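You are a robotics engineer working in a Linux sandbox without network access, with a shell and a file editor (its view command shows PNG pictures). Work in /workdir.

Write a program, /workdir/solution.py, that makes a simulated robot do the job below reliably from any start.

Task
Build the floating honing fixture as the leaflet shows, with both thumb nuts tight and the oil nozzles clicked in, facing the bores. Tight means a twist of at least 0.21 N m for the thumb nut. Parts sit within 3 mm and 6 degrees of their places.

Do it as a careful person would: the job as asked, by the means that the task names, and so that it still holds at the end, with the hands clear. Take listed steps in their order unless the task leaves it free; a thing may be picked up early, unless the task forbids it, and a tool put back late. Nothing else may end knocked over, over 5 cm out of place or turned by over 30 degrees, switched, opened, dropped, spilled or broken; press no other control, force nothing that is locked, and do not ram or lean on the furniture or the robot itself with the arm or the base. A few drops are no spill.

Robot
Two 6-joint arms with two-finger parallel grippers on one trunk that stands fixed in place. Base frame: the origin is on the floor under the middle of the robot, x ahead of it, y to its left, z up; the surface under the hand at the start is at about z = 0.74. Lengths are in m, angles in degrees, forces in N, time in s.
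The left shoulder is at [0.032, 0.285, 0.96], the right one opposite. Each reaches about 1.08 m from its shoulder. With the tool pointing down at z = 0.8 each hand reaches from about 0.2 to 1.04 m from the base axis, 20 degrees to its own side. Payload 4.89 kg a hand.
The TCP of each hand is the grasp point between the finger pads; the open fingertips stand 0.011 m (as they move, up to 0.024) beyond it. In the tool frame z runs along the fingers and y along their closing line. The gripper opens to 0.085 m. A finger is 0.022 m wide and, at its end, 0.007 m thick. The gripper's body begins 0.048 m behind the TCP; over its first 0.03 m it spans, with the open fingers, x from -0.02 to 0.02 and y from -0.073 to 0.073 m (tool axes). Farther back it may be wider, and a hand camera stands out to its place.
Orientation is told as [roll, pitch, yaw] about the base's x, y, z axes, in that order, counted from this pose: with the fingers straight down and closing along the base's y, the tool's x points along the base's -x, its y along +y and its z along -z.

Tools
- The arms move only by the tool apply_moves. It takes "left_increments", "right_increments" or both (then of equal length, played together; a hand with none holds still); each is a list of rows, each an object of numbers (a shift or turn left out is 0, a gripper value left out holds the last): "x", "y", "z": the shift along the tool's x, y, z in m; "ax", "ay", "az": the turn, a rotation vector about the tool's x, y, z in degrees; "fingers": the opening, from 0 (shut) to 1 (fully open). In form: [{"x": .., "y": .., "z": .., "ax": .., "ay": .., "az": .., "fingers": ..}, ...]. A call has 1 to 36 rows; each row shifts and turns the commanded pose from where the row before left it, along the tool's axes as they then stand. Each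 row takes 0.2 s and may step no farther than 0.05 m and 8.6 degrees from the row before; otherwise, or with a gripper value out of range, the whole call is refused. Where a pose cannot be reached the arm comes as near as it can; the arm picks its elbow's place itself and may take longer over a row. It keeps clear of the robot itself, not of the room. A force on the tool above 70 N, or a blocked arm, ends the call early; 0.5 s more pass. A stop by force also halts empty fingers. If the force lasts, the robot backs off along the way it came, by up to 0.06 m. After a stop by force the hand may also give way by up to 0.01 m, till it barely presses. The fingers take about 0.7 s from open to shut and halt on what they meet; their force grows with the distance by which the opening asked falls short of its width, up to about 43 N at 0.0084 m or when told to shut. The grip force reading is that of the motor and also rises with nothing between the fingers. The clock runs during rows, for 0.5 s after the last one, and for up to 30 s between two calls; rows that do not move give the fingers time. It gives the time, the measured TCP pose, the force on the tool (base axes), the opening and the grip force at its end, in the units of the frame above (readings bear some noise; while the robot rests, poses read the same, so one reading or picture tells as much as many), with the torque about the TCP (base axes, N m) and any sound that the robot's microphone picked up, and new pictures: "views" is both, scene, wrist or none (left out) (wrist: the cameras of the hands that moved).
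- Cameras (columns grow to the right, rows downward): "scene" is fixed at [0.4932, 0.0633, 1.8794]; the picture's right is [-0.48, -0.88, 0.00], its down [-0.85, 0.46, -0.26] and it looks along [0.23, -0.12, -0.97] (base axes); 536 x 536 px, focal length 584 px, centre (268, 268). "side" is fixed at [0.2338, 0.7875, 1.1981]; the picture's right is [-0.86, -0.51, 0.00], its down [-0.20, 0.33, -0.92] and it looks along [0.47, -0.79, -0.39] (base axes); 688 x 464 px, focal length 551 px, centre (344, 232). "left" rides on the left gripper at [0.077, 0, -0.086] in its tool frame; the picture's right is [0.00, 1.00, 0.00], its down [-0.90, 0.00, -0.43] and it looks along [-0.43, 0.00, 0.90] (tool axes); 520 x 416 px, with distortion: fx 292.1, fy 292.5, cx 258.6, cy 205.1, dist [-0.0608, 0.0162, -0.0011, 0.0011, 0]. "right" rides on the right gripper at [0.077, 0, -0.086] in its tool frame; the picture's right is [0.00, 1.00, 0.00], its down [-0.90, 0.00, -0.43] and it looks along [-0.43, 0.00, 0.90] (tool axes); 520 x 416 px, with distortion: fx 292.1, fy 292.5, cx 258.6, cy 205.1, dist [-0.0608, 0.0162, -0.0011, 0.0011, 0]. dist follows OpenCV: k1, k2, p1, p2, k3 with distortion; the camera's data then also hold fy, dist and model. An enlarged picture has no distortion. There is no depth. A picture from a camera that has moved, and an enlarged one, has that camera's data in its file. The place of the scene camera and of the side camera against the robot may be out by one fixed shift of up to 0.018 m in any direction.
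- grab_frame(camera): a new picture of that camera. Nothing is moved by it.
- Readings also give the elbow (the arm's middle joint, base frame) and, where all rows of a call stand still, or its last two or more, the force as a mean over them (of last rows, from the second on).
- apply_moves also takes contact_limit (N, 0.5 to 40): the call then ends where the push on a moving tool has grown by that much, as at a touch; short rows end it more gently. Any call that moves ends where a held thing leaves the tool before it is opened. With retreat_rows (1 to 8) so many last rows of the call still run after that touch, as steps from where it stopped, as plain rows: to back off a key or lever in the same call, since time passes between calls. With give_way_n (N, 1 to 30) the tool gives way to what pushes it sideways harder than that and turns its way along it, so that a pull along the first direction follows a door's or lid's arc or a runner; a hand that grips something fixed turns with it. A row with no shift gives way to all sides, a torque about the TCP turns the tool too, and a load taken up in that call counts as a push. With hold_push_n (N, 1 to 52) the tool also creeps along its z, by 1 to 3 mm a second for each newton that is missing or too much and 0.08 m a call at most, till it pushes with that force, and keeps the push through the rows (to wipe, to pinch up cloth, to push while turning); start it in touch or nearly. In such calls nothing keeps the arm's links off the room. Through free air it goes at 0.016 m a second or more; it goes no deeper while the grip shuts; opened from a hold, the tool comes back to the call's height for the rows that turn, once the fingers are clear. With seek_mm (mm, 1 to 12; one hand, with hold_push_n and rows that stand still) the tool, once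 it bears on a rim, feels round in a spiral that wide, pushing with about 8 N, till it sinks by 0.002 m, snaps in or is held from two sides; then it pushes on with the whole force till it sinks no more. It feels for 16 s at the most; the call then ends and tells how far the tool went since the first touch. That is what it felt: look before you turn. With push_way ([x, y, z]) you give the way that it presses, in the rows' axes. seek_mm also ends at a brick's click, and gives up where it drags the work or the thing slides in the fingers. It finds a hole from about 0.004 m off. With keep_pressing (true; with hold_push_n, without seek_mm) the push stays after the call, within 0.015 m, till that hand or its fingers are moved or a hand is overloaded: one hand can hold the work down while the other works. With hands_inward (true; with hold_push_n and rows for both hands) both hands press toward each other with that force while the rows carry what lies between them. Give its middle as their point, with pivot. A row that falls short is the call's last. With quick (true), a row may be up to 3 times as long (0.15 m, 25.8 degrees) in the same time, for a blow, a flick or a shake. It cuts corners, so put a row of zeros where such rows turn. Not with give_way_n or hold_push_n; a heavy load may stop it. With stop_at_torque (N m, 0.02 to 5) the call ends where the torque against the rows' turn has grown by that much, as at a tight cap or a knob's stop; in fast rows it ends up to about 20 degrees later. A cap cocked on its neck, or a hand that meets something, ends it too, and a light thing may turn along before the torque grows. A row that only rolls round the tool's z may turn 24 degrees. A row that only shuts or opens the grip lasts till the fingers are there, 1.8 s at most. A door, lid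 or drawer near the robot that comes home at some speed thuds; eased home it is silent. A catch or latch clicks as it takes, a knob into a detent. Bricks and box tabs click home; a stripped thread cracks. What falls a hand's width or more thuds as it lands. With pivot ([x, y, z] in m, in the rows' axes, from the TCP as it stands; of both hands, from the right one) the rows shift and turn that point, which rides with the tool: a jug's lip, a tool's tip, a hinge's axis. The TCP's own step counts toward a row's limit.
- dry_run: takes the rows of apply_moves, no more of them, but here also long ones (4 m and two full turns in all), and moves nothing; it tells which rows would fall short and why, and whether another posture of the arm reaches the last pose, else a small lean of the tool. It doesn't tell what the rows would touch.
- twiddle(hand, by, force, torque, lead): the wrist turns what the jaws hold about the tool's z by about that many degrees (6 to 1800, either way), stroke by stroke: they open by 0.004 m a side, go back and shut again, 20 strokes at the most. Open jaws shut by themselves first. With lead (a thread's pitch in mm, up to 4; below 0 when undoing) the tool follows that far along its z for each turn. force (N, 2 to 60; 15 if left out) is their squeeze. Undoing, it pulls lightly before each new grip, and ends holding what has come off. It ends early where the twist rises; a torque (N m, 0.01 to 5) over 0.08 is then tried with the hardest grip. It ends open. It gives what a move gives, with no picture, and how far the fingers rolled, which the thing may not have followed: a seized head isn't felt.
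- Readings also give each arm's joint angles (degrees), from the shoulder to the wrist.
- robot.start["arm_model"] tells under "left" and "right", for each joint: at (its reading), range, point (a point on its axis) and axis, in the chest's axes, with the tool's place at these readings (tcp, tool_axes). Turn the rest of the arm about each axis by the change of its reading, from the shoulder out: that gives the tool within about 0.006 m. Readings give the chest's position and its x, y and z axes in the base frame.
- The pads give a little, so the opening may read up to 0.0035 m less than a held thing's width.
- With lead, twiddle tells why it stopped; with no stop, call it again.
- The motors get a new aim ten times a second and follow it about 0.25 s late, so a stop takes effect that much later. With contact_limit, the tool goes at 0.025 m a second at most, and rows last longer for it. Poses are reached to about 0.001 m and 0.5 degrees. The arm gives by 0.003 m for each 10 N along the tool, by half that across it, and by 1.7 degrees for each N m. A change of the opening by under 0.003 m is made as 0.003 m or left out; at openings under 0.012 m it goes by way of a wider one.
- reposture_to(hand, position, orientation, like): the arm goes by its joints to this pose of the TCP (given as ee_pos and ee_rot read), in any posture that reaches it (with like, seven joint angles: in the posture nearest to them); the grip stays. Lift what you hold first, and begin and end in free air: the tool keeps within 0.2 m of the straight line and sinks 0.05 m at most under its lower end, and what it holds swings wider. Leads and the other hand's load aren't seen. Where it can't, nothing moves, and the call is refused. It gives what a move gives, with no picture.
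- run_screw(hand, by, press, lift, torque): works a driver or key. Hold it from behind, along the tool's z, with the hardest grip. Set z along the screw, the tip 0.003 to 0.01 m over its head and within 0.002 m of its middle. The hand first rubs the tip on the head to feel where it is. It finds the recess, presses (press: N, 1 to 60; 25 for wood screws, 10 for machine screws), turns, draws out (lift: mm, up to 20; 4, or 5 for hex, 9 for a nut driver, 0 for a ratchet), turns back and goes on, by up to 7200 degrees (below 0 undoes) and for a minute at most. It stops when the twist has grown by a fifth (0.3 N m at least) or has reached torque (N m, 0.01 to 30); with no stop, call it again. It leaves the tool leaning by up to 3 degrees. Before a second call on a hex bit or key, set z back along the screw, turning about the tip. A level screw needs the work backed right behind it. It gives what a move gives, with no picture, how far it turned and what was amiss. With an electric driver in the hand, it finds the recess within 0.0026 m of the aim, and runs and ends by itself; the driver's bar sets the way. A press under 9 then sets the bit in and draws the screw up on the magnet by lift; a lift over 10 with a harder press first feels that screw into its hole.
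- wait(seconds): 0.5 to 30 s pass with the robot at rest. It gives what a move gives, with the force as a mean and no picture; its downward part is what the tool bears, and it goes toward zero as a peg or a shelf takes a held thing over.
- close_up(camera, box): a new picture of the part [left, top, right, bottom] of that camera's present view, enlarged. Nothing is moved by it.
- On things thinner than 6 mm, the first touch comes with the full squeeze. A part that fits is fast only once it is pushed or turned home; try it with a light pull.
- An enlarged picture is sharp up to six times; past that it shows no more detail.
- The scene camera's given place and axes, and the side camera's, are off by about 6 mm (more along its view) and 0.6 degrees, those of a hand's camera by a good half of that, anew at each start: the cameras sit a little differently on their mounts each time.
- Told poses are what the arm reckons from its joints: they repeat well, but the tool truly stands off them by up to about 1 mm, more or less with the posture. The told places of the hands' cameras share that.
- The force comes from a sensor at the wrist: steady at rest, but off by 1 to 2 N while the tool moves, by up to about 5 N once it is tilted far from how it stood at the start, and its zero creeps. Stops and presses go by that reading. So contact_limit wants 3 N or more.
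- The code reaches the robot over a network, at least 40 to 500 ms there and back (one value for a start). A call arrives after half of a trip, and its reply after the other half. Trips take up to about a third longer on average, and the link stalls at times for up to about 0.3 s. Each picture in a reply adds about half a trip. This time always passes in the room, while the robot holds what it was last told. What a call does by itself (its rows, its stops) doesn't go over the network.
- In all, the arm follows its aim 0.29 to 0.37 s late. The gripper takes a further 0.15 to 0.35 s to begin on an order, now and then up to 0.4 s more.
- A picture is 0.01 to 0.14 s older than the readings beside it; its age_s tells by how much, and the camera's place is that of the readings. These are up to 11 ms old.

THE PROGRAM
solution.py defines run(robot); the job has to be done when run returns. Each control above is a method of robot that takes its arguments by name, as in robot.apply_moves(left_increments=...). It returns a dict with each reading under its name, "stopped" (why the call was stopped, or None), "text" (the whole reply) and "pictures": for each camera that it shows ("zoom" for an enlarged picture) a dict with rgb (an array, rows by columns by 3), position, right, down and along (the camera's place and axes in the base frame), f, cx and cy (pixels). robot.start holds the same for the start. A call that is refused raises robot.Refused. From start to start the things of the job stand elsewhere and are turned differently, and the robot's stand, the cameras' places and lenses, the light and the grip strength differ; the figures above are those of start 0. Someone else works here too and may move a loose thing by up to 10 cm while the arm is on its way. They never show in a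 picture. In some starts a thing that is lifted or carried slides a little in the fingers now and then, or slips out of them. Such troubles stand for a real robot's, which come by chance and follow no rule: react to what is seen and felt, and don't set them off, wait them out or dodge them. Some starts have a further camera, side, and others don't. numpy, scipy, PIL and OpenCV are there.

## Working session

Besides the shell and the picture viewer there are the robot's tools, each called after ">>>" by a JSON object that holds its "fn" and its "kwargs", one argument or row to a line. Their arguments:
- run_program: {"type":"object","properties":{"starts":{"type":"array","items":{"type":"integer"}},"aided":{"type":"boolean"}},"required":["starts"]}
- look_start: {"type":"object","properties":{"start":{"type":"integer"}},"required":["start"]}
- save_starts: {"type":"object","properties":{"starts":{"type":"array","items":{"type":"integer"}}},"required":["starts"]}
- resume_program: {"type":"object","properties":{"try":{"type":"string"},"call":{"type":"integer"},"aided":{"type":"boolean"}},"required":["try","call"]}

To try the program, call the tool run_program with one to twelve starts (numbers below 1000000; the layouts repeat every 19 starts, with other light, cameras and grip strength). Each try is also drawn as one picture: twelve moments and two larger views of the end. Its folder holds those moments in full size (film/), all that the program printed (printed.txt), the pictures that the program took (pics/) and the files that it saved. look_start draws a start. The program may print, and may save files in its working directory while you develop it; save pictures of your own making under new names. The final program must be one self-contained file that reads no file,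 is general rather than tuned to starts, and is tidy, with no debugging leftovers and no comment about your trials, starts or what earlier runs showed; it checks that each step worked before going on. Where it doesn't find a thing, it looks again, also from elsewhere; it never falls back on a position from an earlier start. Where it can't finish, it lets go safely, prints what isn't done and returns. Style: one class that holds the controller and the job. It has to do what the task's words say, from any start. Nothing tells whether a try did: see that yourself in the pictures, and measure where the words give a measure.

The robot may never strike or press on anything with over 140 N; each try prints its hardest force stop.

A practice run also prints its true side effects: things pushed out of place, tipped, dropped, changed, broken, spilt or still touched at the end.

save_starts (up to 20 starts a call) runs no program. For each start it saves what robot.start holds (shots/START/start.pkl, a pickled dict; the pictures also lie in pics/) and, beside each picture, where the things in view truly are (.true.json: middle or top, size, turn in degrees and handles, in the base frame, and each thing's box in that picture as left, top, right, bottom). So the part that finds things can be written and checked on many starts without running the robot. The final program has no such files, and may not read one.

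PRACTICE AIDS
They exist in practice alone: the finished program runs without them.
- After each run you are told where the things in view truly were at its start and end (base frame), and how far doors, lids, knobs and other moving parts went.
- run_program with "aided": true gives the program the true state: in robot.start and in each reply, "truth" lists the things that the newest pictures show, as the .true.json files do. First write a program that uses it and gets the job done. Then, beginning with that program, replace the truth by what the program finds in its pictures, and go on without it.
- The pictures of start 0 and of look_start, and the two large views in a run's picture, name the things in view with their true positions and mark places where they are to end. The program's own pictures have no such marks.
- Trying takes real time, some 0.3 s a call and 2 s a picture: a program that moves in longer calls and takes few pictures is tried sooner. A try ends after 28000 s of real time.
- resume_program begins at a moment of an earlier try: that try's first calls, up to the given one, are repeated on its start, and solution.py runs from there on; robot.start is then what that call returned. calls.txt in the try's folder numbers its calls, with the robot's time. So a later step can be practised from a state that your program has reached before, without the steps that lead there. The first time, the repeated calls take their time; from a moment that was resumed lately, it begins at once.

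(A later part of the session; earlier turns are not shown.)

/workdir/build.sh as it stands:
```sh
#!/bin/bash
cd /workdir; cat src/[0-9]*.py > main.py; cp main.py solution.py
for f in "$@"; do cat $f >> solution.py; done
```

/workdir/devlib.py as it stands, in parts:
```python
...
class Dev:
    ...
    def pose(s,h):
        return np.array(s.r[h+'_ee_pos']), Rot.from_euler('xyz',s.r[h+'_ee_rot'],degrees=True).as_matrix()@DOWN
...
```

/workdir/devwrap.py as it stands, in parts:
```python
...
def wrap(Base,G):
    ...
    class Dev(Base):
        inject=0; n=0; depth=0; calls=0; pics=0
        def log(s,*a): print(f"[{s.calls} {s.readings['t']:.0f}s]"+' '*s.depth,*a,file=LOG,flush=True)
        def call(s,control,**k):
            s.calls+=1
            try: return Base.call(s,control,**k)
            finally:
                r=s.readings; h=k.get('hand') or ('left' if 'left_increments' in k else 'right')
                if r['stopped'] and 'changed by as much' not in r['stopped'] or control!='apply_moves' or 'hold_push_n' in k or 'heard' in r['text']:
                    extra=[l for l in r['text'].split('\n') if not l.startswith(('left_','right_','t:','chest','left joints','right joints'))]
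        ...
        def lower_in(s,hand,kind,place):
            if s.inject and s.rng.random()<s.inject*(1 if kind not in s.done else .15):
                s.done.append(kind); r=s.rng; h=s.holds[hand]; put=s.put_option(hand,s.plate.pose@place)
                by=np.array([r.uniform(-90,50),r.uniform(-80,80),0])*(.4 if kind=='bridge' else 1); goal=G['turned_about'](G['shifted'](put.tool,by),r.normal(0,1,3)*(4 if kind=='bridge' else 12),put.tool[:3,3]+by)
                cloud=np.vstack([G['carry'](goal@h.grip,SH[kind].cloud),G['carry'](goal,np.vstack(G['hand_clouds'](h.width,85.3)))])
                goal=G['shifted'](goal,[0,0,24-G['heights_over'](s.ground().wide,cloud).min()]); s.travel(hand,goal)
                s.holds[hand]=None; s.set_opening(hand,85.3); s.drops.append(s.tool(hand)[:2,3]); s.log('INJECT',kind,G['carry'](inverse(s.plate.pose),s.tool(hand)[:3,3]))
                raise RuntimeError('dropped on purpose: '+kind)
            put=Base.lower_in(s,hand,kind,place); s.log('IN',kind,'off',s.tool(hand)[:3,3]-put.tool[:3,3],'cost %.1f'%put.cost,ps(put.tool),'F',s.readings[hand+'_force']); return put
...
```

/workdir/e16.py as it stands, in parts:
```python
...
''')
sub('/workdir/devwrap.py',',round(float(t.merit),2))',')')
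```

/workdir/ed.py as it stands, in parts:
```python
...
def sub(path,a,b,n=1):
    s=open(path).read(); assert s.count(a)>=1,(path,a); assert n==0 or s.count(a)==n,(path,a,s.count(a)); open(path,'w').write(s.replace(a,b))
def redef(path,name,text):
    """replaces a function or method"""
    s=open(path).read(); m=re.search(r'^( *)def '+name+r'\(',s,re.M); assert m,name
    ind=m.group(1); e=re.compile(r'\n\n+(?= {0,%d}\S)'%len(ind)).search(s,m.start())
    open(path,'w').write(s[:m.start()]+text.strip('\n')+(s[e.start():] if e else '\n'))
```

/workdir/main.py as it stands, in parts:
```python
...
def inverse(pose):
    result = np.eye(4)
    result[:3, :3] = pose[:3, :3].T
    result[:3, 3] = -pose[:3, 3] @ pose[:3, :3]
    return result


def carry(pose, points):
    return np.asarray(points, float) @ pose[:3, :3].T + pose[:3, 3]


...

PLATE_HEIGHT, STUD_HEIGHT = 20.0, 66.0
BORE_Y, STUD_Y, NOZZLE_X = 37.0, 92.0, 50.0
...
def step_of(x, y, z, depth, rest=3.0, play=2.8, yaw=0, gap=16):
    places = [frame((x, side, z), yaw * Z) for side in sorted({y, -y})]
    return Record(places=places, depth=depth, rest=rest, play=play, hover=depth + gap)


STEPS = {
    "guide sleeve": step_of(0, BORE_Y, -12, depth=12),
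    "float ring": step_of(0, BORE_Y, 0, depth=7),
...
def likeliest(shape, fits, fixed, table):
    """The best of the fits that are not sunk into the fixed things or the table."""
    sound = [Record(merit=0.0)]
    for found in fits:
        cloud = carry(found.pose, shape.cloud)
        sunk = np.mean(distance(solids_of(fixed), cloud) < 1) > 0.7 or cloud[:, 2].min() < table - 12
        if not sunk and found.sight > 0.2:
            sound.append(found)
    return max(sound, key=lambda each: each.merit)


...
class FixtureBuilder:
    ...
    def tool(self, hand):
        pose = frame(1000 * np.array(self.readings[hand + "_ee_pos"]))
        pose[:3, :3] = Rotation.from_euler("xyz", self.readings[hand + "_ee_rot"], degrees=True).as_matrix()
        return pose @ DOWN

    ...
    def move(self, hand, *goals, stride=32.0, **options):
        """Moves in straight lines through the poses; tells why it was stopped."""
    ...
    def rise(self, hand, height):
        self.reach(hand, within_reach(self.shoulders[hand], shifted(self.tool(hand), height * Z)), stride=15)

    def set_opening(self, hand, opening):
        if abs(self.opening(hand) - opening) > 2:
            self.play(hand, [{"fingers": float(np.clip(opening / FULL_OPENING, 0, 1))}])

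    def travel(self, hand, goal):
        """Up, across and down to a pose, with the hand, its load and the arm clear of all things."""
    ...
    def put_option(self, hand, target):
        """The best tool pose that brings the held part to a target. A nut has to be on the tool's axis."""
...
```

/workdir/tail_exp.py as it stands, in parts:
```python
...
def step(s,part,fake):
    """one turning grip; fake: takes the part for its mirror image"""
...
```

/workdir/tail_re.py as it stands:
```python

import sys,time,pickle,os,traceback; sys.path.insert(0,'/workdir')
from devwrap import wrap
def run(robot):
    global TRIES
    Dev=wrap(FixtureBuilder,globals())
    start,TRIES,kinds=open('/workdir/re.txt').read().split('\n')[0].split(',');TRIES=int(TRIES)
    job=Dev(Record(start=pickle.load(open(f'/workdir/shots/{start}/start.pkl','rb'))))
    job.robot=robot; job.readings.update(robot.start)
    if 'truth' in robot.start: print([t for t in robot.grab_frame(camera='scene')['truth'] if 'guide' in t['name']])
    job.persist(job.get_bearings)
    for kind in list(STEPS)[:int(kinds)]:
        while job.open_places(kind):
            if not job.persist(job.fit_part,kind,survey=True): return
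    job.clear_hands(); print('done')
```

```bash
cd /workdir && cat tail_inj.py; cat tail_dev.py; cat ed.py; cat rep.py; grep -n "floor_at" src/*.py
```

```text
import sys,time,pickle,os,traceback; sys.path.insert(0,'/workdir')
from devwrap import wrap
def run(robot):
    Dev=wrap(FixtureBuilder,globals())
    job=Dev.resumed(robot,open('/workdir/resume.txt').read().strip()) if robot.start['t']>1 else Dev(robot)
    job.inject=.35; job.done=getattr(job,'done',[]); job.rng=np.random.default_rng(int(robot.start['pictures']['left']['rgb'].sum()))
    try: job.build()
    finally: job.finish_log()

import sys,time,pickle,os,traceback; sys.path.insert(0,'/workdir')
from devwrap import wrap
def run(robot):
    Dev=wrap(FixtureBuilder,globals())
    if robot.start['t']>1:
        path=min(open('/workdir/resume.txt').read().split(),key=lambda p:abs(pickle.load(open(p,'rb'))['readings']['t']-robot.start['t']))
        job=Dev.resumed(robot,path); job.inject=0
    else: job=Dev(robot)
    try: job.build()
    finally: job.finish_log()
import re
V='/workdir/src/3_vision.py'; P='/workdir/src/4_planning.py'; S='/workdir/src/2_shapes.py'; J='/workdir/src/5_job.py'; Gm='/workdir/src/1_geometry.py'
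def sub(path,a,b,n=1):
    s=open(path).read(); assert s.count(a)>=1,(path,a); assert n==0 or s.count(a)==n,(path,a,s.count(a)); open(path,'w').write(s.replace(a,b))
def redef(path,name,text):
    """replaces a function or method"""
    s=open(path).read(); m=re.search(r'^( *)def '+name+r'\(',s,re.M); assert m,name
    ind=m.group(1); e=re.compile(r'\n\n+(?= {0,%d}\S)'%len(ind)).search(s,m.start())
    open(path,'w').write(s[:m.start()]+text.strip('\n')+(s[e.start():] if e else '\n'))
"""short report of runs: python3 rep.py 014"""
import glob,sys,re
for d in sorted(glob.glob(f'runs/{sys.argv[1]}*')):
    try: L=open(d+'/log.txt').read().split('\n')
    except Exception as e: print(d,e); continue
    s=int(d.split('start')[1]); print('==',d,'layout',s%19,L[-2] if len(L)>1 else '','asides',sum('ASIDE' in l for l in L),'|',open(d+'/printed.txt').read().strip().split('\n')[-1][:150] if glob.glob(d+'/printed.txt') else '')
    for l in L:
        if '!!!' in l or 'lack {\'' in l or ('heard' in l and 'snap' not in l): print('   ',l[:60]+' ... '+l[-60:] if len(l)>140 else l)
src/4_planning.py:322:def floor_at(plate, point):
src/4_planning.py:401:    floor = floor_at(plate, carry(found.pose, shape.middle)) if kind == "nozzle" and lying else table
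src/5_job.py:303:        floor = floor_at(self.plate, carry(best.pose, shape.middle))
```

```bash
cd /workdir && rm -rf src_v8 && cp -r src src_v8 && python3 - <<'E'
from ed import *
redef(P,'floor_at','''
def floor_at(plate, kind, point):
    """The height of the flat top under a part's middle: the table's, the plate's or that of a bore's step."""
    x, y, _ = carry(inverse(plate.pose), point)
    if kind == "guide sleeve" and np.hypot(x, abs(y) - BORE_Y) < 7:
        return plate.pose[2, 3] - BORE_DEPTH
    return plate.pose[2, 3] - (0 if -45 < x < 70 and abs(y) < 125 else PLATE_HEIGHT)
''')
sub(P,'floor = floor_at(plate, carry(found.pose, shape.middle))','floor = floor_at(plate, kind, carry(found.pose, shape.middle))')
sub(J,'floor_at(self.plate, carry(best.pose, shape.middle))','floor_at(self.plate, part.kind, carry(best.pose, shape.middle))')
sub(S,'PLATE_HEIGHT, STUD_HEIGHT = 20.0, 66.0','PLATE_HEIGHT, STUD_HEIGHT, BORE_DEPTH = 20.0, 66.0, 12.0')
sub(P,'step_of(0, BORE_Y, -12, depth=12)','step_of(0, BORE_Y, -BORE_DEPTH, depth=BORE_DEPTH)')
sub(P,'cloud) < 1) > 0.7 or','cloud) < 1) > 0.8 or')
sub('devwrap.py','''            put=Base.lower_in(s,hand,kind,place); s.log('IN\'''','''            if s.at_seat and s.rng.random()<s.at_seat*(1 if kind not in s.done else .1):
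                s.done.append(kind); r=s.rng; h=s.holds[hand]; st=G['STEPS'][kind]; put=s.put_option(hand,s.plate_poses[hand]@place)
                s.travel(hand,G['shifted'](put.tool,[0,0,st.hover+5]))
                by=np.array([r.normal(0,2.5),r.normal(0,2.5),r.uniform(st.depth+6,st.hover+5)]); turn=r.normal(0,1,3)*(1 if kind=='bridge' else 5)
                s.move(hand,G['turned_about'](G['shifted'](put.tool,by),turn,put.tool[:3,3]+by),stride=5,contact_limit=6)
                s.holds[hand]=None; s.set_opening(hand,h.width+10); s.drops.append(s.tool(hand)[:2,3]); s.rise(hand,50)
                T=[t for t in s.robot.grab_frame(camera=hand).get('truth',[]) if kind.split()[-1] in t['name']]; s.calls+=1
                s.log('INJECT',kind,by,turn,[((G['carry'](inverse(s.plate.pose),1000*np.array(t['centre']))).round(),t.get('tilt')) for t in T])
                raise RuntimeError('dropped on purpose: '+kind)
            put=Base.lower_in(s,hand,kind,place); s.log('IN\'''')
sub('devwrap.py','inject=0; n=0;','inject=0; at_seat=0; n=0;')
E
sed 's/job.inject=.35/job.at_seat=.6/' tail_inj.py > tail_seat.py
echo "243,4,1" > re.txt; ./build.sh tail_re.py
```

```text
(no output)
```

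>>> {"fn": "resume_program", "kwargs": {
  "try": "037_start243",
  "call": 98,
  "aided": true
}}

```text
start 243: the program ran to its end; ended at 582 s after 204 calls; force stops 0; side effects: none; picture: runs/040_start243/film.png
truly, at the start (base frame, m): bronze guide sleeve middle [0.747, 0.165, 0.749], turned 6.0 degrees; brass float ring middle [0.916, -0.009, 0.748], turned 147.0 degrees; black nest middle [0.665, 0.038, 0.749], turned 106.0 degrees; raw bushing middle [0.857, -0.167, 0.75], turned 100.0 degrees; spacer sleeve middle [0.712, -0.304, 0.761], turned 167.0 degrees; bronze guide sleeve middle [0.753, 0.478, 0.749], turned -60.0 degrees; brass float ring middle [0.808, 0.288, 0.748], turned -18.0 degrees; black nest middle [0.697, 0.35, 0.749], turned -173.0 degrees; raw bushing middle [0.758, -0.218, 0.75], turned 80.0 degrees; spacer sleeve middle [0.779, -0.287, 0.761], turned 47.0 degrees; blue clamp bridge middle [0.783, 0.407, 0.752], turned -102.0 degrees; thumb nut middle [0.684, -0.044, 0.75], turned -79.0 degrees; oil nozzle middle [0.738, 0.011, 0.754], turned 164.0 degrees; thumb nut middle [0.707, -0.114, 0.75], turned 179.0 degrees; oil nozzle middle [0.848, -0.432, 0.745], turned 84.0 degrees
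truly, at the end (base frame, m): bronze guide sleeve middle [0.81, -0.037, 0.757], turned -30.0 degrees; brass float ring middle [0.916, -0.009, 0.748], turned 147.0 degrees; black nest middle [0.665, 0.038, 0.749], turned 106.0 degrees; raw bushing middle [0.857, -0.167, 0.75], turned 100.0 degrees; spacer sleeve middle [0.712, -0.304, 0.761], turned 167.0 degrees; bronze guide sleeve middle [0.81, 0.037, 0.757], turned -15.0 degrees; brass float ring middle [0.808, 0.288, 0.748], turned -18.0 degrees; black nest middle [0.697, 0.35, 0.749], turned -173.0 degrees; raw bushing middle [0.758, -0.218, 0.75], turned 80.0 degrees; spacer sleeve middle [0.779, -0.287, 0.761], turned 47.0 degrees; blue clamp bridge middle [0.53, 0.22, 0.746], turned -132.0 degrees; thumb nut middle [0.684, -0.044, 0.75], turned -79.0 degrees; oil nozzle middle [0.603, 0.13, 0.745], turned 131.0 degrees; thumb nut middle [0.707, -0.114, 0.75], turned 179.0 degrees; oil nozzle middle [0.848, -0.432, 0.745], turned 84.0 degrees
[{'name': 'bronze guide sleeve', 'centre': [0.809, 0.037, 0.764], 'size': [0.037, 0.037, 0.019], 'yaw': -53.0, 'tilt': 22, 'foot_top_z': [0.747, 0.781]}, {'name': 'bronze guide sleeve', 'centre': [0.753, 0.478, 0.749], 'size': [0.037, 0.037, 0.019], 'yaw': -60.0, 'tilt': 0, 'foot_top_z': [0.74, 0.759]}]
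Mishap: the guide sleeve has slipped out of the left hand.
Mishap: the guide sleeve is not where it was seen.
Mishap: the left hand has missed the guide sleeve.
done
```

```bash
cd /workdir && cut -c1-200 runs/040_start243/log.txt
```

```text
[24 238s] calib left [-0.3 -2.8 -3.2][ 0.3 -0.1  0.3] plate [810.    0.5 760. ] tilt0.0 yaw-0.1
[40 278s] calib right [-1.6 -0.2  3.3][ 0.2 -0.2  0.1] plate [809.1   1.1 760.4] tilt0.0 yaw0.1
[40 278s] lack {}
[40 278s] CHECKPOINT 40
[45 294s] inspect left guide sleeve [812.7  38.5 755.3] tilt21.9 yaw-1.6 moved [ -0.1  -0.2 -13.4] sup=0.97 col=0.96 sig=0.86 mer=0.94
[49 300s] inspect left guide sleeve [812.7  38.6 755.3] tilt21.8 yaw-1.6 moved [ 0.1  0.1 -0. ] sup=0.95 col=0.96 sig=0.88 mer=0.93
[49 300s] GRASP left guide sleeve (10, 13.3, 0, 0) cost 1.9 open 51.0
[53 308s] closed 36.8 of 37.0 F [-0.5, -2.4, -0.3] 44.4
[56 312s]   ~ apply_moves {} [0.8112, 0.0378, 0.826] F [-0.1, 0.5, 0.0] T [-0.05, -0.02, -0.05] op 0.0 stopped in row 7 (left hand): the held thing left the tool; the commanded pose is now the measure
[56 312s] !!! the guide sleeve has slipped out of the left hand
[69 323s] survey [('guide sleeve', 818, 37, 778, 0.9)] lack {}
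[69 323s] CHECKPOINT 69
[73 337s] inspect left guide sleeve [821.4  37.1 769.5] tilt23.0 yaw-78.2 moved [0. 0. 0.] sup=0.15 col=0.38 sig=0.92 mer=0.08
[73 337s] !!! the guide sleeve is not where it was seen
[84 347s] survey [('guide sleeve', 811, 38, 778, 0.9)] lack {}
[84 347s] CHECKPOINT 84
[84 347s] plan 11.6 right guide sleeve (-20, 3, 0, 0) None False
[86 360s] inspect right guide sleeve [805.8  39.1 757.5] tilt29.4 yaw2.0 moved [ -1.    0.2 -12.6] sup=0.88 col=0.96 sig=0.89 mer=0.86
[86 360s] plan 13.0 left guide sleeve (-20, 13.3, 0, 0) None False
[91 377s] inspect left guide sleeve [806.7  38.7 757.5] tilt29.7 yaw2.2 moved [ 0.9 -0.4  0.1] sup=0.91 col=0.96 sig=0.91 mer=0.89
[91 377s] plan 12.4 left guide sleeve (-20, 13.3, 0, 0) None False
[91 377s] GRASP left guide sleeve (-20, 13.3, 0, 0) cost 5.4 open 51.0
[96 387s] closed 51.2 of 37.0 F [-0.2, 0.0, -0.2] 0.0
[96 387s] !!! the left hand has missed the guide sleeve
[108 397s] survey [] lack {'guide sleeve': 1}
[108 397s] CHECKPOINT 108
[108 397s] plan 9.3 left bridge (10, 0, 0) None False
[110 408s] inspect left bridge [785.  407.  747.2] tilt14.8 yaw167.8 moved [ 1.5 -1.7 -0.3] sup=0.83 col=0.99 sig=1.00 mer=0.82
[110 408s] plan 11.5 left bridge (0, np.float64(16.0), 180, 5) None False
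[110 408s] GRASP left bridge (0, np.float64(16.0), 180, 5) cost 4.5 open 62
[114 416s] closed 48.4 of 48.0 F [0.4, 0.0, 0.2] 44.3
[121 428s] ASIDE bridge [530.3 220.3 740.4] tilt0.0 yaw137.8
[143 461s] survey [('guide sleeve', 795, 44, 775, 0.9)] lack {}
[143 461s] plan 12.0 left guide sleeve (20, 13.3, 0, 0) None True
[145 469s] inspect left guide sleeve [807.4  37.8 756.2] tilt25.0 yaw0.0 moved [ 17.2  -6.3 -10.3] sup=0.88 col=0.96 sig=0.89 mer=0.86
[145 469s] plan 12.1 left guide sleeve (-20, 13.3, 0, 0) None False
[148 478s] inspect left guide sleeve [807.1  37.7 756.2] tilt25.2 yaw0.0 moved [-0.2 -0.1  0. ] sup=0.92 col=0.96 sig=0.88 mer=0.90
[148 478s] plan 11.3 left guide sleeve (-20, 13.3, 0, 0) None False
[148 478s] GRASP left guide sleeve (-20, 13.3, 0, 0) cost 4.3 open 51.0
[152 486s] closed 36.8 of 37.0 F [-0.4, 0.7, 0.0] 44.6
[160 500s] ASIDE guide sleeve [590.5 -60.  740.4] tilt0.0 yaw0.0
[162 505s] inspect left guide sleeve [753.6 478.6 740.4] tilt0.0 yaw0.0 moved [ 1.9 -2.5 -0.1] sup=0.85 col=0.96 sig=0.99 mer=0.83
[162 505s] GRASP left guide sleeve (0, 13.3, 0, 0) cost 1.1 open 51.0
[166 514s] closed 36.8 of 37.0 F [-0.1, 0.1, 0.1] 45.0
[170 523s] hold guide sleeve shift [-0.3 -0.3  0.1] [-0.   0.1 -0. ] sup=0.93 col=0.96 sig=0.98 mer=0.90
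[171 523s] plate [ 0.1  0.3 -0. ][-0.   0.   0.1] sup=0.80 col=0.96 sig=0.62 mer=0.77
[175 530s] feel guide sleeve -0.0 F [-1.9, 0.5, 6.9]
[175 530s] IN guide sleeve off [ 0.5  0.2 -0. ] cost 0.1 [810.   37.6 784.9] tilt0.2 yaw-120.1 F [-1.9, 0.5, 6.9]
[180 536s] SEAT left guide sleeve [0.7 0.2 0.3] tilt0.5 yaw0.1 sup=0.94 col=0.96 sig=0.77 mer=0.91
[180 536s] CHECKPOINT 180
[184 549s] inspect right guide sleeve [589.9 -59.9 740.4] tilt0.0 yaw0.0 moved [-0.6  0.1  0. ] sup=0.86 col=0.96 sig=0.99 mer=0.83
[184 549s] GRASP right guide sleeve (0, 13.3, 0, 0) cost 1.1 open 51.0
[188 557s] closed 36.8 of 37.0 F [-0.5, 0.5, 0.1] 44.5
[193 563s] hold guide sleeve shift [-1.2  1.2  0.1] [-0.  -0.1 -0. ] sup=0.89 col=0.96 sig=0.97 mer=0.87
[194 563s] plate [ 0.1  0.4 -0. ][0.  0.  0.1] sup=0.74 col=0.95 sig=0.55 mer=0.71
[196 568s] feel guide sleeve 0.1 F [-2.8, 0.1, 4.9]
[196 568s] IN guide sleeve off [-0.1  0.4  0.1] cost 0.1 [809.8 -36.8 784.1] tilt0.1 yaw-120.1 F [-2.8, 0.1, 4.9]
[201 574s] SEAT right guide sleeve [0.2 0.5 0.1] tilt0.5 yaw-0.1 sup=0.90 col=0.96 sig=0.77 mer=0.88
```

```bash
cd /workdir && ./build.sh tail_seat.py
```

```text
(no output)
```

>>> {"fn": "run_program", "kwargs": {
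  "starts": [19,20,21,22,23,24,25,26],
  "aided": true
}}

```text
start 19: the program ran to its end; ended at 1695 s after 725 calls; force stops 0; side effects: none; picture: runs/041_start19/film.png
truly, at the start (base frame, m): bronze guide sleeve middle [0.854, 0.096, 0.749], turned -132.0 degrees; brass float ring middle [0.663, 0.122, 0.748], turned -61.0 degrees; black nest middle [0.627, 0.392, 0.749], turned -46.0 degrees; raw bushing middle [0.69, -0.112, 0.75], turned 105.0 degrees; spacer sleeve middle [0.624, -0.235, 0.761], turned 49.0 degrees; bronze guide sleeve middle [1.057, 0.23, 0.749], turned 77.0 degrees; brass float ring middle [0.868, 0.218, 0.748], turned -90.0 degrees; black nest middle [0.949, -0.029, 0.749], turned -132.0 degrees; raw bushing middle [0.913, -0.116, 0.75], turned -87.0 degrees; spacer sleeve middle [0.659, -0.417, 0.761], turned -121.0 degrees; blue clamp bridge middle [0.894, 0.303, 0.756], turned 176.0 degrees; thumb nut middle [0.845, -0.211, 0.75], turned -140.0 degrees; oil nozzle middle [0.704, -0.305, 0.745], turned 70.0 degrees; thumb nut middle [0.879, -0.36, 0.75], turned 1.0 degrees; oil nozzle middle [0.958, -0.201, 0.745], turned 71.0 degrees
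truly, at the end (base frame, m): bronze guide sleeve middle [0.81, -0.013, 0.757], turned -131.0 degrees; brass float ring middle [0.81, -0.087, 0.768], turned -90.0 degrees; black nest middle [0.81, -0.087, 0.781], turned 0.0 degrees; raw bushing middle [0.81, -0.087, 0.792], turned 112.0 degrees; spacer sleeve middle [0.624, -0.235, 0.761], turned 49.0 degrees; bronze guide sleeve middle [0.81, -0.086, 0.757], turned 80.0 degrees; brass float ring middle [0.81, -0.012, 0.768], turned -90.0 degrees; black nest middle [0.81, -0.012, 0.781], turned -180.0 degrees; raw bushing middle [0.807, -0.081, 0.812], turned -80.0 degrees; spacer sleeve middle [0.659, -0.417, 0.761], turned -121.0 degrees; blue clamp bridge middle [0.61, 0.16, 0.746], turned 176.0 degrees; thumb nut middle [0.845, -0.211, 0.75], turned -140.0 degrees; oil nozzle middle [0.704, -0.305, 0.745], turned 70.0 degrees; thumb nut middle [0.879, -0.36, 0.75], turned 1.0 degrees; oil nozzle middle [0.958, -0.201, 0.745], turned 71.0 degrees
Mishap: the guide sleeve has slipped out of the right hand.
Mishap: dropped on purpose: nest.
Mishap: dropped on purpose: bushing.
Mishap: dropped on purpose: bushing.
Mishap: the bushing is not where it was seen.
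Mishap: the bushing is not where it was seen.
Mishap: the bushing is not where it was seen.
Mishap: the bushing is not where it was seen.
Mishap: the bushing is not where it was seen.
Mishap: the bushing is not where it was seen.
Mishap: the bushing is not where it was seen.
Mishap: the bushing is not where it was seen.
Not fitted: 2 x bushing, 2 x spacer, 1 x bridge, 2 x thumb nut, 2 x nozzle

start 20: the program ran to its end; ended at 2142 s after 936 calls; force stops 0; side effects: none; picture: runs/041_start20/film.png
truly, at the start (base frame, m): bronze guide sleeve middle [0.701, 0.05, 0.749], turned 12.0 degrees; brass float ring middle [0.647, 0.158, 0.748], turned 60.0 degrees; black nest middle [0.693, 0.359, 0.749], turned -175.0 degrees; raw bushing middle [0.942, -0.102, 0.75], turned -26.0 degrees; spacer sleeve middle [1.006, -0.157, 0.761], turned 155.0 degrees; bronze guide sleeve middle [0.709, -0.033, 0.749], turned -77.0 degrees; brass float ring middle [0.901, 0.145, 0.748], turned -96.0 degrees; black nest middle [0.841, 0.374, 0.749], turned -101.0 degrees; raw bushing middle [0.788, -0.201, 0.75], turned -177.0 degrees; spacer sleeve middle [0.818, -0.491, 0.761], turned 164.0 degrees; blue clamp bridge middle [0.954, 0.345, 0.756], turned -73.0 degrees; thumb nut middle [0.637, -0.301, 0.75], turned 119.0 degrees; oil nozzle middle [0.84, -0.28, 0.745], turned 77.0 degrees; thumb nut middle [0.742, -0.446, 0.75], turned 70.0 degrees; oil nozzle middle [0.921, 0.003, 0.745], turned 116.0 degrees
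truly, at the end (base frame, m): bronze guide sleeve middle [0.81, -0.013, 0.757], turned 75.0 degrees; brass float ring middle [0.81, -0.086, 0.768], turned 89.0 degrees; black nest middle [0.81, -0.086, 0.781], turned 180.0 degrees; raw bushing middle [0.81, -0.086, 0.792], turned 39.0 degrees; spacer sleeve middle [0.81, -0.142, 0.781], turned 171.0 degrees; bronze guide sleeve middle [0.81, -0.087, 0.758], turned -2.0 degrees; brass float ring middle [0.81, -0.013, 0.768], turned -90.0 degrees; black nest middle [0.81, -0.013, 0.781], turned 0.0 degrees; raw bushing middle [0.81, -0.012, 0.792], turned -145.0 degrees; spacer sleeve middle [0.831, -0.118, 0.77], turned 108.0 degrees; blue clamp bridge middle [0.65, 0.119, 0.746], turned -73.0 degrees; thumb nut middle [0.637, -0.301, 0.75], turned 119.0 degrees; oil nozzle middle [0.84, -0.28, 0.745], turned 77.0 degrees; thumb nut middle [0.742, -0.446, 0.75], turned 70.0 degrees; oil nozzle middle [0.921, 0.003, 0.745], turned 116.0 degrees
Mishap: the guide sleeve has slipped out of the right hand.
Mishap: the guide sleeve cannot be put in as it is held.
Mishap: dropped on purpose: float ring.
Mishap: dropped on purpose: float ring.
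Mishap: dropped on purpose: nest.
Mishap: dropped on purpose: bushing.
Mishap: the bushing cannot be put in as it is held.
Mishap: the bushing is not where it was seen.
Mishap: dropped on purpose: spacer.
Mishap: no spacer can be gripped.
Mishap: no spacer can be gripped.
Mishap: no spacer can be gripped.
Mishap: no spacer can be gripped.
Mishap: the spacer is not where it was seen.
Mishap: the spacer is not where it was seen.
Mishap: the spacer is not where it was seen.
Mishap: the spacer is not where it was seen.
Mishap: the spacer is not where it was seen.
Mishap: the spacer is not where it was seen.
Mishap: the spacer is not where it was seen.
Mishap: the spacer is not where it was seen.
Not fitted: 1 x spacer, 1 x bridge, 2 x thumb nut, 2 x nozzle

start 21: the program ran to its end; ended at 1979 s after 778 calls; force stops 0; side effects: none; picture: runs/041_start21/film.png
truly, at the start (base frame, m): bronze guide sleeve middle [0.946, 0.173, 0.749], turned 140.0 degrees; brass float ring middle [0.808, 0.476, 0.748], turned 29.0 degrees; black nest middle [0.54, 0.326, 0.749], turned 102.0 degrees; raw bushing middle [0.706, 0.188, 0.75], turned 115.0 degrees; spacer sleeve middle [0.743, 0.034, 0.761], turned 145.0 degrees; bronze guide sleeve middle [0.7, 0.093, 0.749], turned 156.0 degrees; brass float ring middle [1.068, 0.369, 0.748], turned -21.0 degrees; black nest middle [0.859, 0.404, 0.749], turned 105.0 degrees; raw bushing middle [0.884, 0.292, 0.75], turned -168.0 degrees; spacer sleeve middle [0.918, -0.343, 0.761], turned -114.0 degrees; blue clamp bridge middle [0.77, 0.405, 0.755], turned -106.0 degrees; thumb nut middle [0.719, -0.261, 0.75], turned 19.0 degrees; oil nozzle middle [0.754, -0.132, 0.745], turned 146.0 degrees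; thumb nut middle [0.848, -0.134, 0.75], turned -166.0 degrees; oil nozzle middle [0.639, -0.2, 0.745], turned -83.0 degrees
truly, at the end (base frame, m): bronze guide sleeve middle [0.81, 0.137, 0.757], turned 171.0 degrees; brass float ring middle [0.81, 0.137, 0.768], turned 90.0 degrees; black nest middle [0.81, 0.137, 0.781], turned -180.0 degrees; raw bushing middle [0.809, 0.137, 0.792], turned 115.0 degrees; spacer sleeve middle [0.811, 0.192, 0.781], turned 143.0 degrees; bronze guide sleeve middle [0.81, 0.063, 0.757], turned 66.0 degrees; brass float ring middle [0.81, 0.063, 0.768], turned -90.0 degrees; black nest middle [0.81, 0.063, 0.781], turned -180.0 degrees; raw bushing middle [0.81, 0.063, 0.792], turned -168.0 degrees; spacer sleeve middle [0.81, 0.008, 0.781], turned -54.0 degrees; blue clamp bridge middle [0.81, 0.1, 0.809], turned -90.0 degrees; thumb nut middle [0.81, 0.008, 0.825], turned 8.0 degrees; oil nozzle middle [0.849, 0.063, 0.796], turned -90.0 degrees; thumb nut middle [0.81, 0.192, 0.825], turned 179.0 degrees; oil nozzle middle [0.849, 0.137, 0.796], turned -90.0 degrees
Mishap: dropped on purpose: guide sleeve.
Mishap: the guide sleeve has slipped out of the left hand.
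Mishap: the left hand did not get through: stopped in row 2 (left hand): the held thing left the tool; the commanded pose is now the measured one.
Mishap: the fingers met something beside the guide sleeve.
Mishap: the guide sleeve has slipped out of the left hand.
Mishap: dropped on purpose: float ring.
Mishap: dropped on purpose: spacer.
Mishap: dropped on purpose: bridge.
Mishap: dropped on purpose: nozzle.
Mishap: the nozzle has slipped out of the right hand.
The fixture is built.

start 22: the program ran to its end; ended at 2369 s after 1025 calls; force stops 1, the hardest at 70 N; side effects: none; picture: runs/041_start22/film.png
truly, at the start (base frame, m): bronze guide sleeve middle [0.663, 0.139, 0.749], turned -151.0 degrees; brass float ring middle [0.866, 0.466, 0.748], turned -125.0 degrees; black nest middle [0.567, 0.173, 0.749], turned -160.0 degrees; raw bushing middle [1.02, -0.225, 0.75], turned -78.0 degrees; spacer sleeve middle [0.762, -0.294, 0.761], turned -109.0 degrees; bronze guide sleeve middle [0.724, 0.457, 0.749], turned 134.0 degrees; brass float ring middle [0.741, 0.267, 0.748], turned 36.0 degrees; black nest middle [1.102, 0.371, 0.749], turned 149.0 degrees; raw bushing middle [0.824, -0.055, 0.75], turned 146.0 degrees; spacer sleeve middle [0.715, -0.039, 0.761], turned -159.0 degrees; blue clamp bridge middle [0.954, 0.041, 0.746], turned 88.0 degrees; thumb nut middle [0.74, 0.054, 0.75], turned -113.0 degrees; oil nozzle middle [0.829, -0.187, 0.745], turned 101.0 degrees; thumb nut middle [0.632, -0.014, 0.75], turned -104.0 degrees; oil nozzle middle [0.652, -0.2, 0.745], turned -111.0 degrees
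truly, at the end (base frame, m): bronze guide sleeve middle [0.81, 0.063, 0.757], turned 164.0 degrees; brass float ring middle [0.81, 0.137, 0.768], turned -90.0 degrees; black nest middle [0.81, 0.137, 0.781], turned 180.0 degrees; raw bushing middle [0.81, 0.063, 0.792], turned -78.0 degrees; spacer sleeve middle [0.81, 0.008, 0.781], turned -109.0 degrees; bronze guide sleeve middle [0.81, 0.137, 0.757], turned 27.0 degrees; brass float ring middle [0.81, 0.063, 0.768], turned 90.0 degrees; black nest middle [0.81, 0.063, 0.781], turned 0.0 degrees; raw bushing middle [0.811, 0.137, 0.792], turned 146.0 degrees; spacer sleeve middle [0.81, 0.192, 0.781], turned 161.0 degrees; blue clamp bridge middle [0.81, 0.1, 0.809], turned 90.0 degrees; thumb nut middle [0.81, 0.192, 0.825], turned -113.0 degrees; oil nozzle middle [0.848, 0.137, 0.796], turned -90.0 degrees; thumb nut middle [0.81, 0.008, 0.825], turned 76.0 degrees; oil nozzle middle [0.848, 0.063, 0.796], turned -90.0 degrees
Mishap: dropped on purpose: guide sleeve.
Mishap: the guide sleeve has slipped out of the left hand.
Mishap: the guide sleeve has slipped out of the left hand.
Mishap: dropped on purpose: float ring.
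Mishap: dropped on purpose: nest.
Mishap: the left hand did not get through: out of reach.
Mishap: the nest has slipped out of the left hand.
Mishap: the left hand did not get through: stopped in row 2 (left hand): the force on the tool passed its limit at 70 N (the readings are from after the stop); the commanded pose is now the measured one.
Mishap: the nest cannot be put in as it is held.
Mishap: the nest has slipped out of the left hand.
Mishap: dropped on purpose: spacer.
Mishap: the spacer has slipped out of the left hand.
Mishap: dropped on purpose: bridge.
Mishap: dropped on purpose: thumb nut.
Mishap: the nozzle has slipped out of the right hand.
Mishap: dropped on purpose: nozzle.
Mishap: the nozzle has slipped out of the left hand.
The fixture is built.

start 23: the program ran to its end; ended at 1985 s after 750 calls; force stops 0; side effects: none; picture: runs/041_start23/film.png
truly, at the start (base frame, m): bronze guide sleeve middle [0.563, 0.272, 0.749], turned -30.0 degrees; brass float ring middle [0.734, 0.21, 0.748], turned 147.0 degrees; black nest middle [0.92, 0.215, 0.749], turned -79.0 degrees; raw bushing middle [0.64, 0.097, 0.75], turned 168.0 degrees; spacer sleeve middle [0.782, -0.209, 0.761], turned -29.0 degrees; bronze guide sleeve middle [0.905, 0.129, 0.749], turned 8.0 degrees; brass float ring middle [1.049, 0.34, 0.748], turned -100.0 degrees; black nest middle [0.76, 0.382, 0.749], turned 3.0 degrees; raw bushing middle [0.967, 0.06, 0.75], turned 159.0 degrees; spacer sleeve middle [0.668, -0.292, 0.761], turned 8.0 degrees; blue clamp bridge middle [0.867, 0.35, 0.746], turned 87.0 degrees; thumb nut middle [0.72, 0.045, 0.75], turned -167.0 degrees; oil nozzle middle [0.848, 0.146, 0.765], turned 118.0 degrees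; thumb nut middle [0.77, -0.294, 0.75], turned 95.0 degrees; oil nozzle middle [0.975, -0.244, 0.749], turned -20.0 degrees
truly, at the end (base frame, m): bronze guide sleeve middle [0.81, 0.137, 0.757], turned -152.0 degrees; brass float ring middle [0.81, 0.063, 0.768], turned 90.0 degrees; black nest middle [0.81, 0.064, 0.781], turned -1.0 degrees; raw bushing middle [0.81, 0.137, 0.792], turned 168.0 degrees; spacer sleeve middle [0.782, -0.209, 0.761], turned -29.0 degrees; bronze guide sleeve middle [0.81, 0.063, 0.757], turned -38.0 degrees; brass float ring middle [0.81, 0.137, 0.768], turned -90.0 degrees; black nest middle [0.81, 0.137, 0.781], turned 0.0 degrees; raw bushing middle [0.811, 0.066, 0.797], turned 158.0 degrees; spacer sleeve middle [0.668, -0.292, 0.761], turned 8.0 degrees; blue clamp bridge middle [0.867, 0.35, 0.746], turned 87.0 degrees; thumb nut middle [0.72, 0.045, 0.75], turned -167.0 degrees; oil nozzle middle [0.64, -0.045, 0.745], turned 149.0 degrees; thumb nut middle [0.77, -0.294, 0.75], turned 95.0 degrees; oil nozzle middle [0.975, -0.244, 0.749], turned -20.0 degrees
Mishap: the left hand has missed the guide sleeve.
Mishap: dropped on purpose: guide sleeve.
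Mishap: dropped on purpose: nest.
Mishap: dropped on purpose: bushing.
Mishap: the bushing is not where it was seen.
Mishap: the bushing is not where it was seen.
Mishap: no bushing can be gripped.
Mishap: the bushing is not where it was seen.
Mishap: the bushing is not where it was seen.
Mishap: the bushing is not where it was seen.
Mishap: no bushing can be gripped.
Mishap: no bushing can be gripped.
Mishap: no bushing can be gripped.
Not fitted: 1 x bushing, 2 x spacer, 1 x bridge, 2 x thumb nut, 2 x nozzle

start 24: the program ran to its end; ended at 1793 s after 772 calls; force stops 0; side effects: none; picture: runs/041_start24/film.png
truly, at the start (base frame, m): bronze guide sleeve middle [0.858, 0.244, 0.749], turned -154.0 degrees; brass float ring middle [0.801, 0.539, 0.748], turned -33.0 degrees; black nest middle [0.945, 0.161, 0.749], turned 91.0 degrees; raw bushing middle [0.947, -0.313, 0.75], turned -25.0 degrees; spacer sleeve middle [0.611, -0.023, 0.761], turned -70.0 degrees; bronze guide sleeve middle [0.917, 0.028, 0.749], turned -16.0 degrees; brass float ring middle [1.116, 0.384, 0.748], turned -117.0 degrees; black nest middle [0.616, 0.324, 0.749], turned 44.0 degrees; raw bushing middle [0.716, 0.163, 0.75], turned 65.0 degrees; spacer sleeve middle [0.814, -0.236, 0.761], turned -126.0 degrees; blue clamp bridge middle [0.933, 0.392, 0.757], turned 30.0 degrees; thumb nut middle [0.878, -0.07, 0.75], turned -94.0 degrees; oil nozzle middle [0.641, 0.132, 0.745], turned 24.0 degrees; thumb nut middle [0.834, -0.318, 0.75], turned -68.0 degrees; oil nozzle middle [0.824, -0.38, 0.745], turned 112.0 degrees
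truly, at the end (base frame, m): 
Mishap: the guide sleeve has slipped out of the left hand.
Mishap: the guide sleeve has slipped out of the left hand.
Mishap: dropped on purpose: guide sleeve.
Mishap: dropped on purpose: float ring.
Mishap: dropped on purpose: nest.
Mishap: dropped on purpose: spacer.
Mishap: dropped on purpose: thumb nut.
Mishap: dropped on purpose: nozzle.
Mishap: the nozzle has slipped out of the left hand.
The fixture is built.

start 25: the program ran to its end; ended at 2042 s after 819 calls; force stops 0; side effects: none; picture: runs/041_start25/film.png
truly, at the start (base frame, m): bronze guide sleeve middle [0.765, -0.047, 0.749], turned 53.0 degrees; brass float ring middle [0.691, 0.129, 0.748], turned 177.0 degrees; black nest middle [0.861, 0.37, 0.749], turned 169.0 degrees; raw bushing middle [0.649, -0.259, 0.75], turned -36.0 degrees; spacer sleeve middle [0.971, 0.097, 0.761], turned 105.0 degrees; bronze guide sleeve middle [0.967, -0.063, 0.749], turned -167.0 degrees; brass float ring middle [0.827, 0.251, 0.748], turned -112.0 degrees; black nest middle [0.883, 0.479, 0.749], turned 16.0 degrees; raw bushing middle [0.745, -0.26, 0.75], turned 115.0 degrees; spacer sleeve middle [0.959, -0.426, 0.761], turned 59.0 degrees; blue clamp bridge middle [0.778, 0.212, 0.762], turned -148.0 degrees; thumb nut middle [0.852, -0.253, 0.75], turned -126.0 degrees; oil nozzle middle [0.928, -0.139, 0.745], turned 79.0 degrees; thumb nut middle [0.672, -0.126, 0.75], turned 117.0 degrees; oil nozzle middle [0.862, -0.355, 0.745], turned 0.0 degrees
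truly, at the end (base frame, m): bronze guide sleeve middle [0.86, 0.087, 0.757], turned 8.0 degrees; brass float ring middle [0.86, 0.086, 0.768], turned -90.0 degrees; black nest middle [0.86, 0.086, 0.781], turned 180.0 degrees; raw bushing middle [0.86, 0.087, 0.792], turned -33.0 degrees; spacer sleeve middle [0.86, 0.142, 0.781], turned 108.0 degrees; bronze guide sleeve middle [0.86, 0.013, 0.757], turned 148.0 degrees; brass float ring middle [0.86, 0.013, 0.768], turned -90.0 degrees; black nest middle [0.86, 0.013, 0.781], turned 0.0 degrees; raw bushing middle [0.859, 0.013, 0.792], turned 40.0 degrees; spacer sleeve middle [0.86, -0.042, 0.781], turned 29.0 degrees; blue clamp bridge middle [0.86, 0.05, 0.809], turned -90.0 degrees; thumb nut middle [0.86, -0.042, 0.825], turned -113.0 degrees; oil nozzle middle [0.979, 0.023, 0.745], turned 155.0 degrees; thumb nut middle [0.86, 0.142, 0.825], turned 121.0 degrees; oil nozzle middle [0.899, 0.087, 0.796], turned -90.0 degrees
Mishap: dropped on purpose: guide sleeve.
Mishap: the guide sleeve has slipped out of the right hand.
Mishap: the nest has slipped out of the left hand.
Mishap: dropped on purpose: bushing.
Mishap: the bushing is not where it was seen.
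Mishap: the bushing is not where it was seen.
Mishap: dropped on purpose: thumb nut.
Mishap: dropped on purpose: nozzle.
Mishap: no nozzle can be gripped.
Mishap: no nozzle can be gripped.
Mishap: no nozzle can be gripped.
Mishap: no nozzle can be gripped.
Mishap: no nozzle can be gripped.
Mishap: no nozzle can be gripped.
Mishap: no nozzle can be gripped.
Mishap: no nozzle can be gripped.
Mishap: no nozzle can be gripped.
Not fitted: 1 x nozzle

start 26: the program ran to its end; ended at 3275 s after 1350 calls; force stops 0; side effects: none; picture: runs/041_start26/film.png
truly, at the start (base frame, m): bronze guide sleeve middle [0.847, 0.282, 0.749], turned -95.0 degrees; brass float ring middle [0.624, 0.174, 0.748], turned 67.0 degrees; black nest middle [0.628, 0.312, 0.749], turned -109.0 degrees; raw bushing middle [0.909, 0.121, 0.75], turned -55.0 degrees; spacer sleeve middle [0.95, 0.012, 0.761], turned -176.0 degrees; bronze guide sleeve middle [0.783, 0.551, 0.749], turned -178.0 degrees; brass float ring middle [0.738, 0.377, 0.748], turned 59.0 degrees; black nest middle [0.901, 0.513, 0.749], turned 78.0 degrees; raw bushing middle [0.719, 0.029, 0.75], turned 100.0 degrees; spacer sleeve middle [1.023, 0.094, 0.761], turned -136.0 degrees; blue clamp bridge middle [0.923, 0.401, 0.757], turned 13.0 degrees; thumb nut middle [0.8, -0.137, 0.75], turned -136.0 degrees; oil nozzle middle [0.752, -0.327, 0.745], turned -141.0 degrees; thumb nut middle [0.892, -0.156, 0.75], turned 37.0 degrees; oil nozzle middle [1.013, -0.305, 0.745], turned -125.0 degrees
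truly, at the end (base frame, m): bronze guide sleeve middle [0.81, 0.137, 0.757], turned -151.0 degrees; brass float ring middle [0.81, 0.137, 0.768], turned 90.0 degrees; black nest middle [0.809, 0.137, 0.781], turned 180.0 degrees; raw bushing middle [0.81, 0.137, 0.792], turned -53.0 degrees; spacer sleeve middle [0.81, 0.192, 0.781], turned 177.0 degrees; bronze guide sleeve middle [0.81, 0.063, 0.757], turned -133.0 degrees; brass float ring middle [0.81, 0.063, 0.768], turned 90.0 degrees; black nest middle [0.811, 0.063, 0.781], turned 180.0 degrees; raw bushing middle [0.811, 0.063, 0.792], turned 93.0 degrees; spacer sleeve middle [0.811, 0.008, 0.781], turned -86.0 degrees; blue clamp bridge middle [0.81, 0.1, 0.809], turned 90.0 degrees; thumb nut middle [0.81, 0.192, 0.825], turned 88.0 degrees; oil nozzle middle [0.848, 0.137, 0.796], turned -91.0 degrees; thumb nut middle [0.81, 0.008, 0.825], turned 38.0 degrees; oil nozzle middle [0.849, 0.063, 0.796], turned -90.0 degrees
Mishap: dropped on purpose: guide sleeve.
Mishap: the float ring has slipped out of the left hand.
Mishap: dropped on purpose: nest.
Mishap: dropped on purpose: bushing.
Mishap: the bushing cannot be put in as it is held.
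Mishap: the bushing cannot be put in as it is held.
Mishap: the bushing cannot be put in as it is held.
Mishap: the bushing cannot be put in as it is held.
Mishap: the bushing cannot be put in as it is held.
Mishap: the bushing cannot be put in as it is held.
Mishap: the bushing is not where it was seen.
Mishap: dropped on purpose: spacer.
Mishap: the spacer has slipped out of the left hand.
Mishap: the spacer has slipped out of the left hand.
Mishap: dropped on purpose: thumb nut.
Mishap: the nozzle has slipped out of the right hand.
Mishap: the nozzle has slipped out of the right hand.
Mishap: dropped on purpose: nozzle.
The fixture is built.
```

```bash
cd /workdir && for s in 19 20 21 22 23 24 25 26; do echo "== $s"; grep -h "INJECT" runs/041_start$s/log.txt | sed 's/array//g; s/  */ /g' | cut -c1-190; done
```

```text
== 19
[182 347s] INJECT nest [ 1.9 -2. 18.3] [-1. 10.8 1.7] [(([-1., 34., 23.]), 5), (([140., 20., -11.]), 0)]
[285 540s] INJECT bushing [-0.8 1.1 19. ] [-1.8 0.4 5.2] [(([ 0., -38., 32.]), 0), (([103., -67., -10.]), 0)]
[318 594s] INJECT bushing [ 0.3 2.2 27.7] [2.9 2.4 4.3] [(([ 0., -38., 32.]), 0), (([ -3., -32., 52.]), 0)]
== 20
[178 310s] INJECT float ring [-1.4 0.3 14.4] [-3.6 6.4 8.4] [(([ -7., -41., 13.]), 11), (([ 92., 195., -12.]), 0)]
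[205 349s] INJECT float ring [ 1.2 -3.6 16.3] [7. 7.9 1.3] [(([ -1., -40., 14.]), 4), (([ 92., 195., -12.]), 0)]
[275 466s] INJECT nest [ 1.4 0.1 22.2] [ 8.3 7.9 -8.7] [(([-2., 43., 24.]), 9), (([ 32., 424., -11.]), 0)]
[352 620s] INJECT bushing [-0.8 2.1 24.9] [ 8.8 -2.8 2.5] [(([132., -52., -10.]), 0), (([ 0., -34., 37.]), 17)]
[547 945s] INJECT spacer [ 0.7 2.4 84.3] [-1. -3.3 1.7] [(([ 196., -107., 1.]), 0), (([ 23., -77., 10.]), 90)]
== 21
[58 145s] INJECT guide sleeve [ 1.1 0.8 27.4] [ 5.4 3.2 -4.6] [(([135., 74., -11.]), 0), (([-68., -65., 1.]), 0), (([-1., 38., 6.]), 46), (([ 107., -442., 1.]), 0)]
[253 594s] INJECT float ring [-0.2 -0.1 22.1] [-10.9 -8.2 0.2] [(([-5., 35., 13.]), 10), (([257., 270., -12.]), 0)]
[397 848s] INJECT spacer [-3.5 -0.7 79. ] [ 2.9 0.4 -1.7] [(([-39., 317., -10.]), 90), (([ 107., -442., 1.]), 0)]
[484 1030s] INJECT bridge [ 4.7 1.2 41.8] [0.7 0.2 0.7] [(([125., 16., -14.]), 0)]
[615 1643s] INJECT nozzle [-3.5 -0.9 39.9] [ 7. -2.4 -3.3] [(([148., -32., -15.]), 89), (([-172., -299., -15.]), 89)]
== 22
[58 120s] INJECT guide sleeve [ 5.8 0.5 21.3] [-2.6 5.8 8.4] [(([-148., 39., -12.]), 0), (([ -48., -394., 0.]), 0), (([-1., 37., 5.]), 40), (([ -96., -139., 0.]), 0)]
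[174 303s] INJECT float ring [-1.5 0.4 22. ] [-4. 14.6 -8.5] [(([-7., 35., 12.]), 10), (([-70., 167., -13.]), 0)]
[240 400s] INJECT nest [-1.1 2.1 25. ] [-2.2 2.7 1.2] [(([-5., 37., 20.]), 0), (([291., 272., -12.]), 0)]
[530 1120s] INJECT spacer [-4.8 -0. 82.2] [ 9. -1.3 1.7] [(([ -48., -394., 0.]), 0), (([-24., 193., -11.]), 90)]
[658 1354s] INJECT bridge [ 0.1 -2. 37.7] [0.4 1.4 1.2] [(([ 2., -1., 59.]), 8)]
[740 1644s] INJECT thumb nut [-4.1 1.7 29.2] [ 7.6 0.5 -4.7] [(([-1., 92., 64.]), 0), (([-64., 22., -5.]), 90)]
[902 2128s] INJECT nozzle [-0.6 -1.5 33.7] [ 5. -1.6 1.4] [(([37., 37., 35.]), 0), (([ 85., -63., -16.]), 89)]
== 23
[94 198s] INJECT guide sleeve [ 2.7 -3.8 25.7] [ -5.8 -4.9 -14.2] [(([-1., 37., 6.]), 53), (([ -28., -309., 1.]), 0), (([ 94., 29., -11.]), 0), (([-142., -392., 1.]), 0)]
[249 474s] INJECT nest [ 1.2 -2.4 13.7] [-3. -0.6 3.7] [(([ 1., -59., 19.]), 22), (([-1., 37., 21.]), 0)]
[323 601s] INJECT bushing [ 2.6 4.5 15.7] [ 4.1 -3. 2.7] [(([-1., 37., 32.]), 0), (([ 1., -33., 38.]), 19)]
== 24
[101 195s] INJECT guide sleeve [ 0.1 -3.1 22.9] [2.1 1.3 2. ] [(([-0., 39., 6.]), 125), (([-199., -121., 1.]), 0), (([107., -70., -11.]), 0), (([ 4., -334., 1.]), 0)]
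[233 441s] INJECT float ring [ 0.1 3.5 14.9] [-0.7 -2.1 1.4] []
[306 566s] INJECT nest [ 0.7 -3. 22.5] [2.4 3.2 0.8] []
[423 789s] INJECT spacer [-5.8 1. 79.2] [ 0.6 6.7 10.7] []
[513 964s] INJECT thumb nut [ 2.3 2.2 30. ] [-0.8 5.2 -7.1] []
[607 1483s] INJECT nozzle [ 1.6 -2.8 53.3] [-0.2 -2.2 -1.2] []
== 25
[60 136s] INJECT guide sleeve [ 1.4 0.2 28.8] [4.6 0.1 0.5] [(([-1., 37., 6.]), 38), (([110., 47., 2.]), 0), (([ 106., -113., -10.]), 0), (([ 98., -476., 2.]), 0)]
[291 560s] INJECT bushing [-0.8 1.2 28.8] [ 4.4 -7.9 5.8] [(([-0., 39., 38.]), 17), (([-116., -310., -9.]), 0)]
[516 1304s] INJECT thumb nut [ 1.4 5.7 21.4] [-6.3 3. 6.2] [(([ -1., -92., 73.]), 0), (([-1., 92., 66.]), 0)]
[636 1731s] INJECT nozzle [-1.1 -2.7 39.3] [-1.8 7.1 -1. ] [(([118., -27., -14.]), 89), (([38., 37., 37.]), 1)]
== 26
[59 134s] INJECT guide sleeve [ 2.3 1.1 30.1] [ 6.3 -8.8 3.2] [(([-1., 35., 5.]), 27), (([140., -89., 1.]), 0), (([-26., 450., -11.]), 0), (([213., -7., 1.]), 0)]
[197 376s] INJECT nest [ 1.5 -2.4 21.8] [ 2.6 -7.7 6.6] [(([ 2., 34., 25.]), 9), (([ 92., 412., -11.]), 0)]
[274 521s] INJECT bushing [-4.2 -0.1 23.8] [ 0.6 -2.1 0.2] [(([ 99., 20., -10.]), 0), (([-2., 37., 37.]), 17)]
[836 1851s] INJECT spacer [-2. -3.1 72.5] [-2.7 8. -1.6] [(([-23., 140., 0.]), 127), (([213., -7., 1.]), 0)]
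[1024 2236s] INJECT thumb nut [ 1.9 0.3 19.6] [-1.9 -5. -0.7] []
[1262 3097s] INJECT nozzle [ 1.7 2.5 30.9] [ 0.2 10.3 5.1] [(([38., 36., 36.]), 0), (([109., -15., -7.]), 101)]
```

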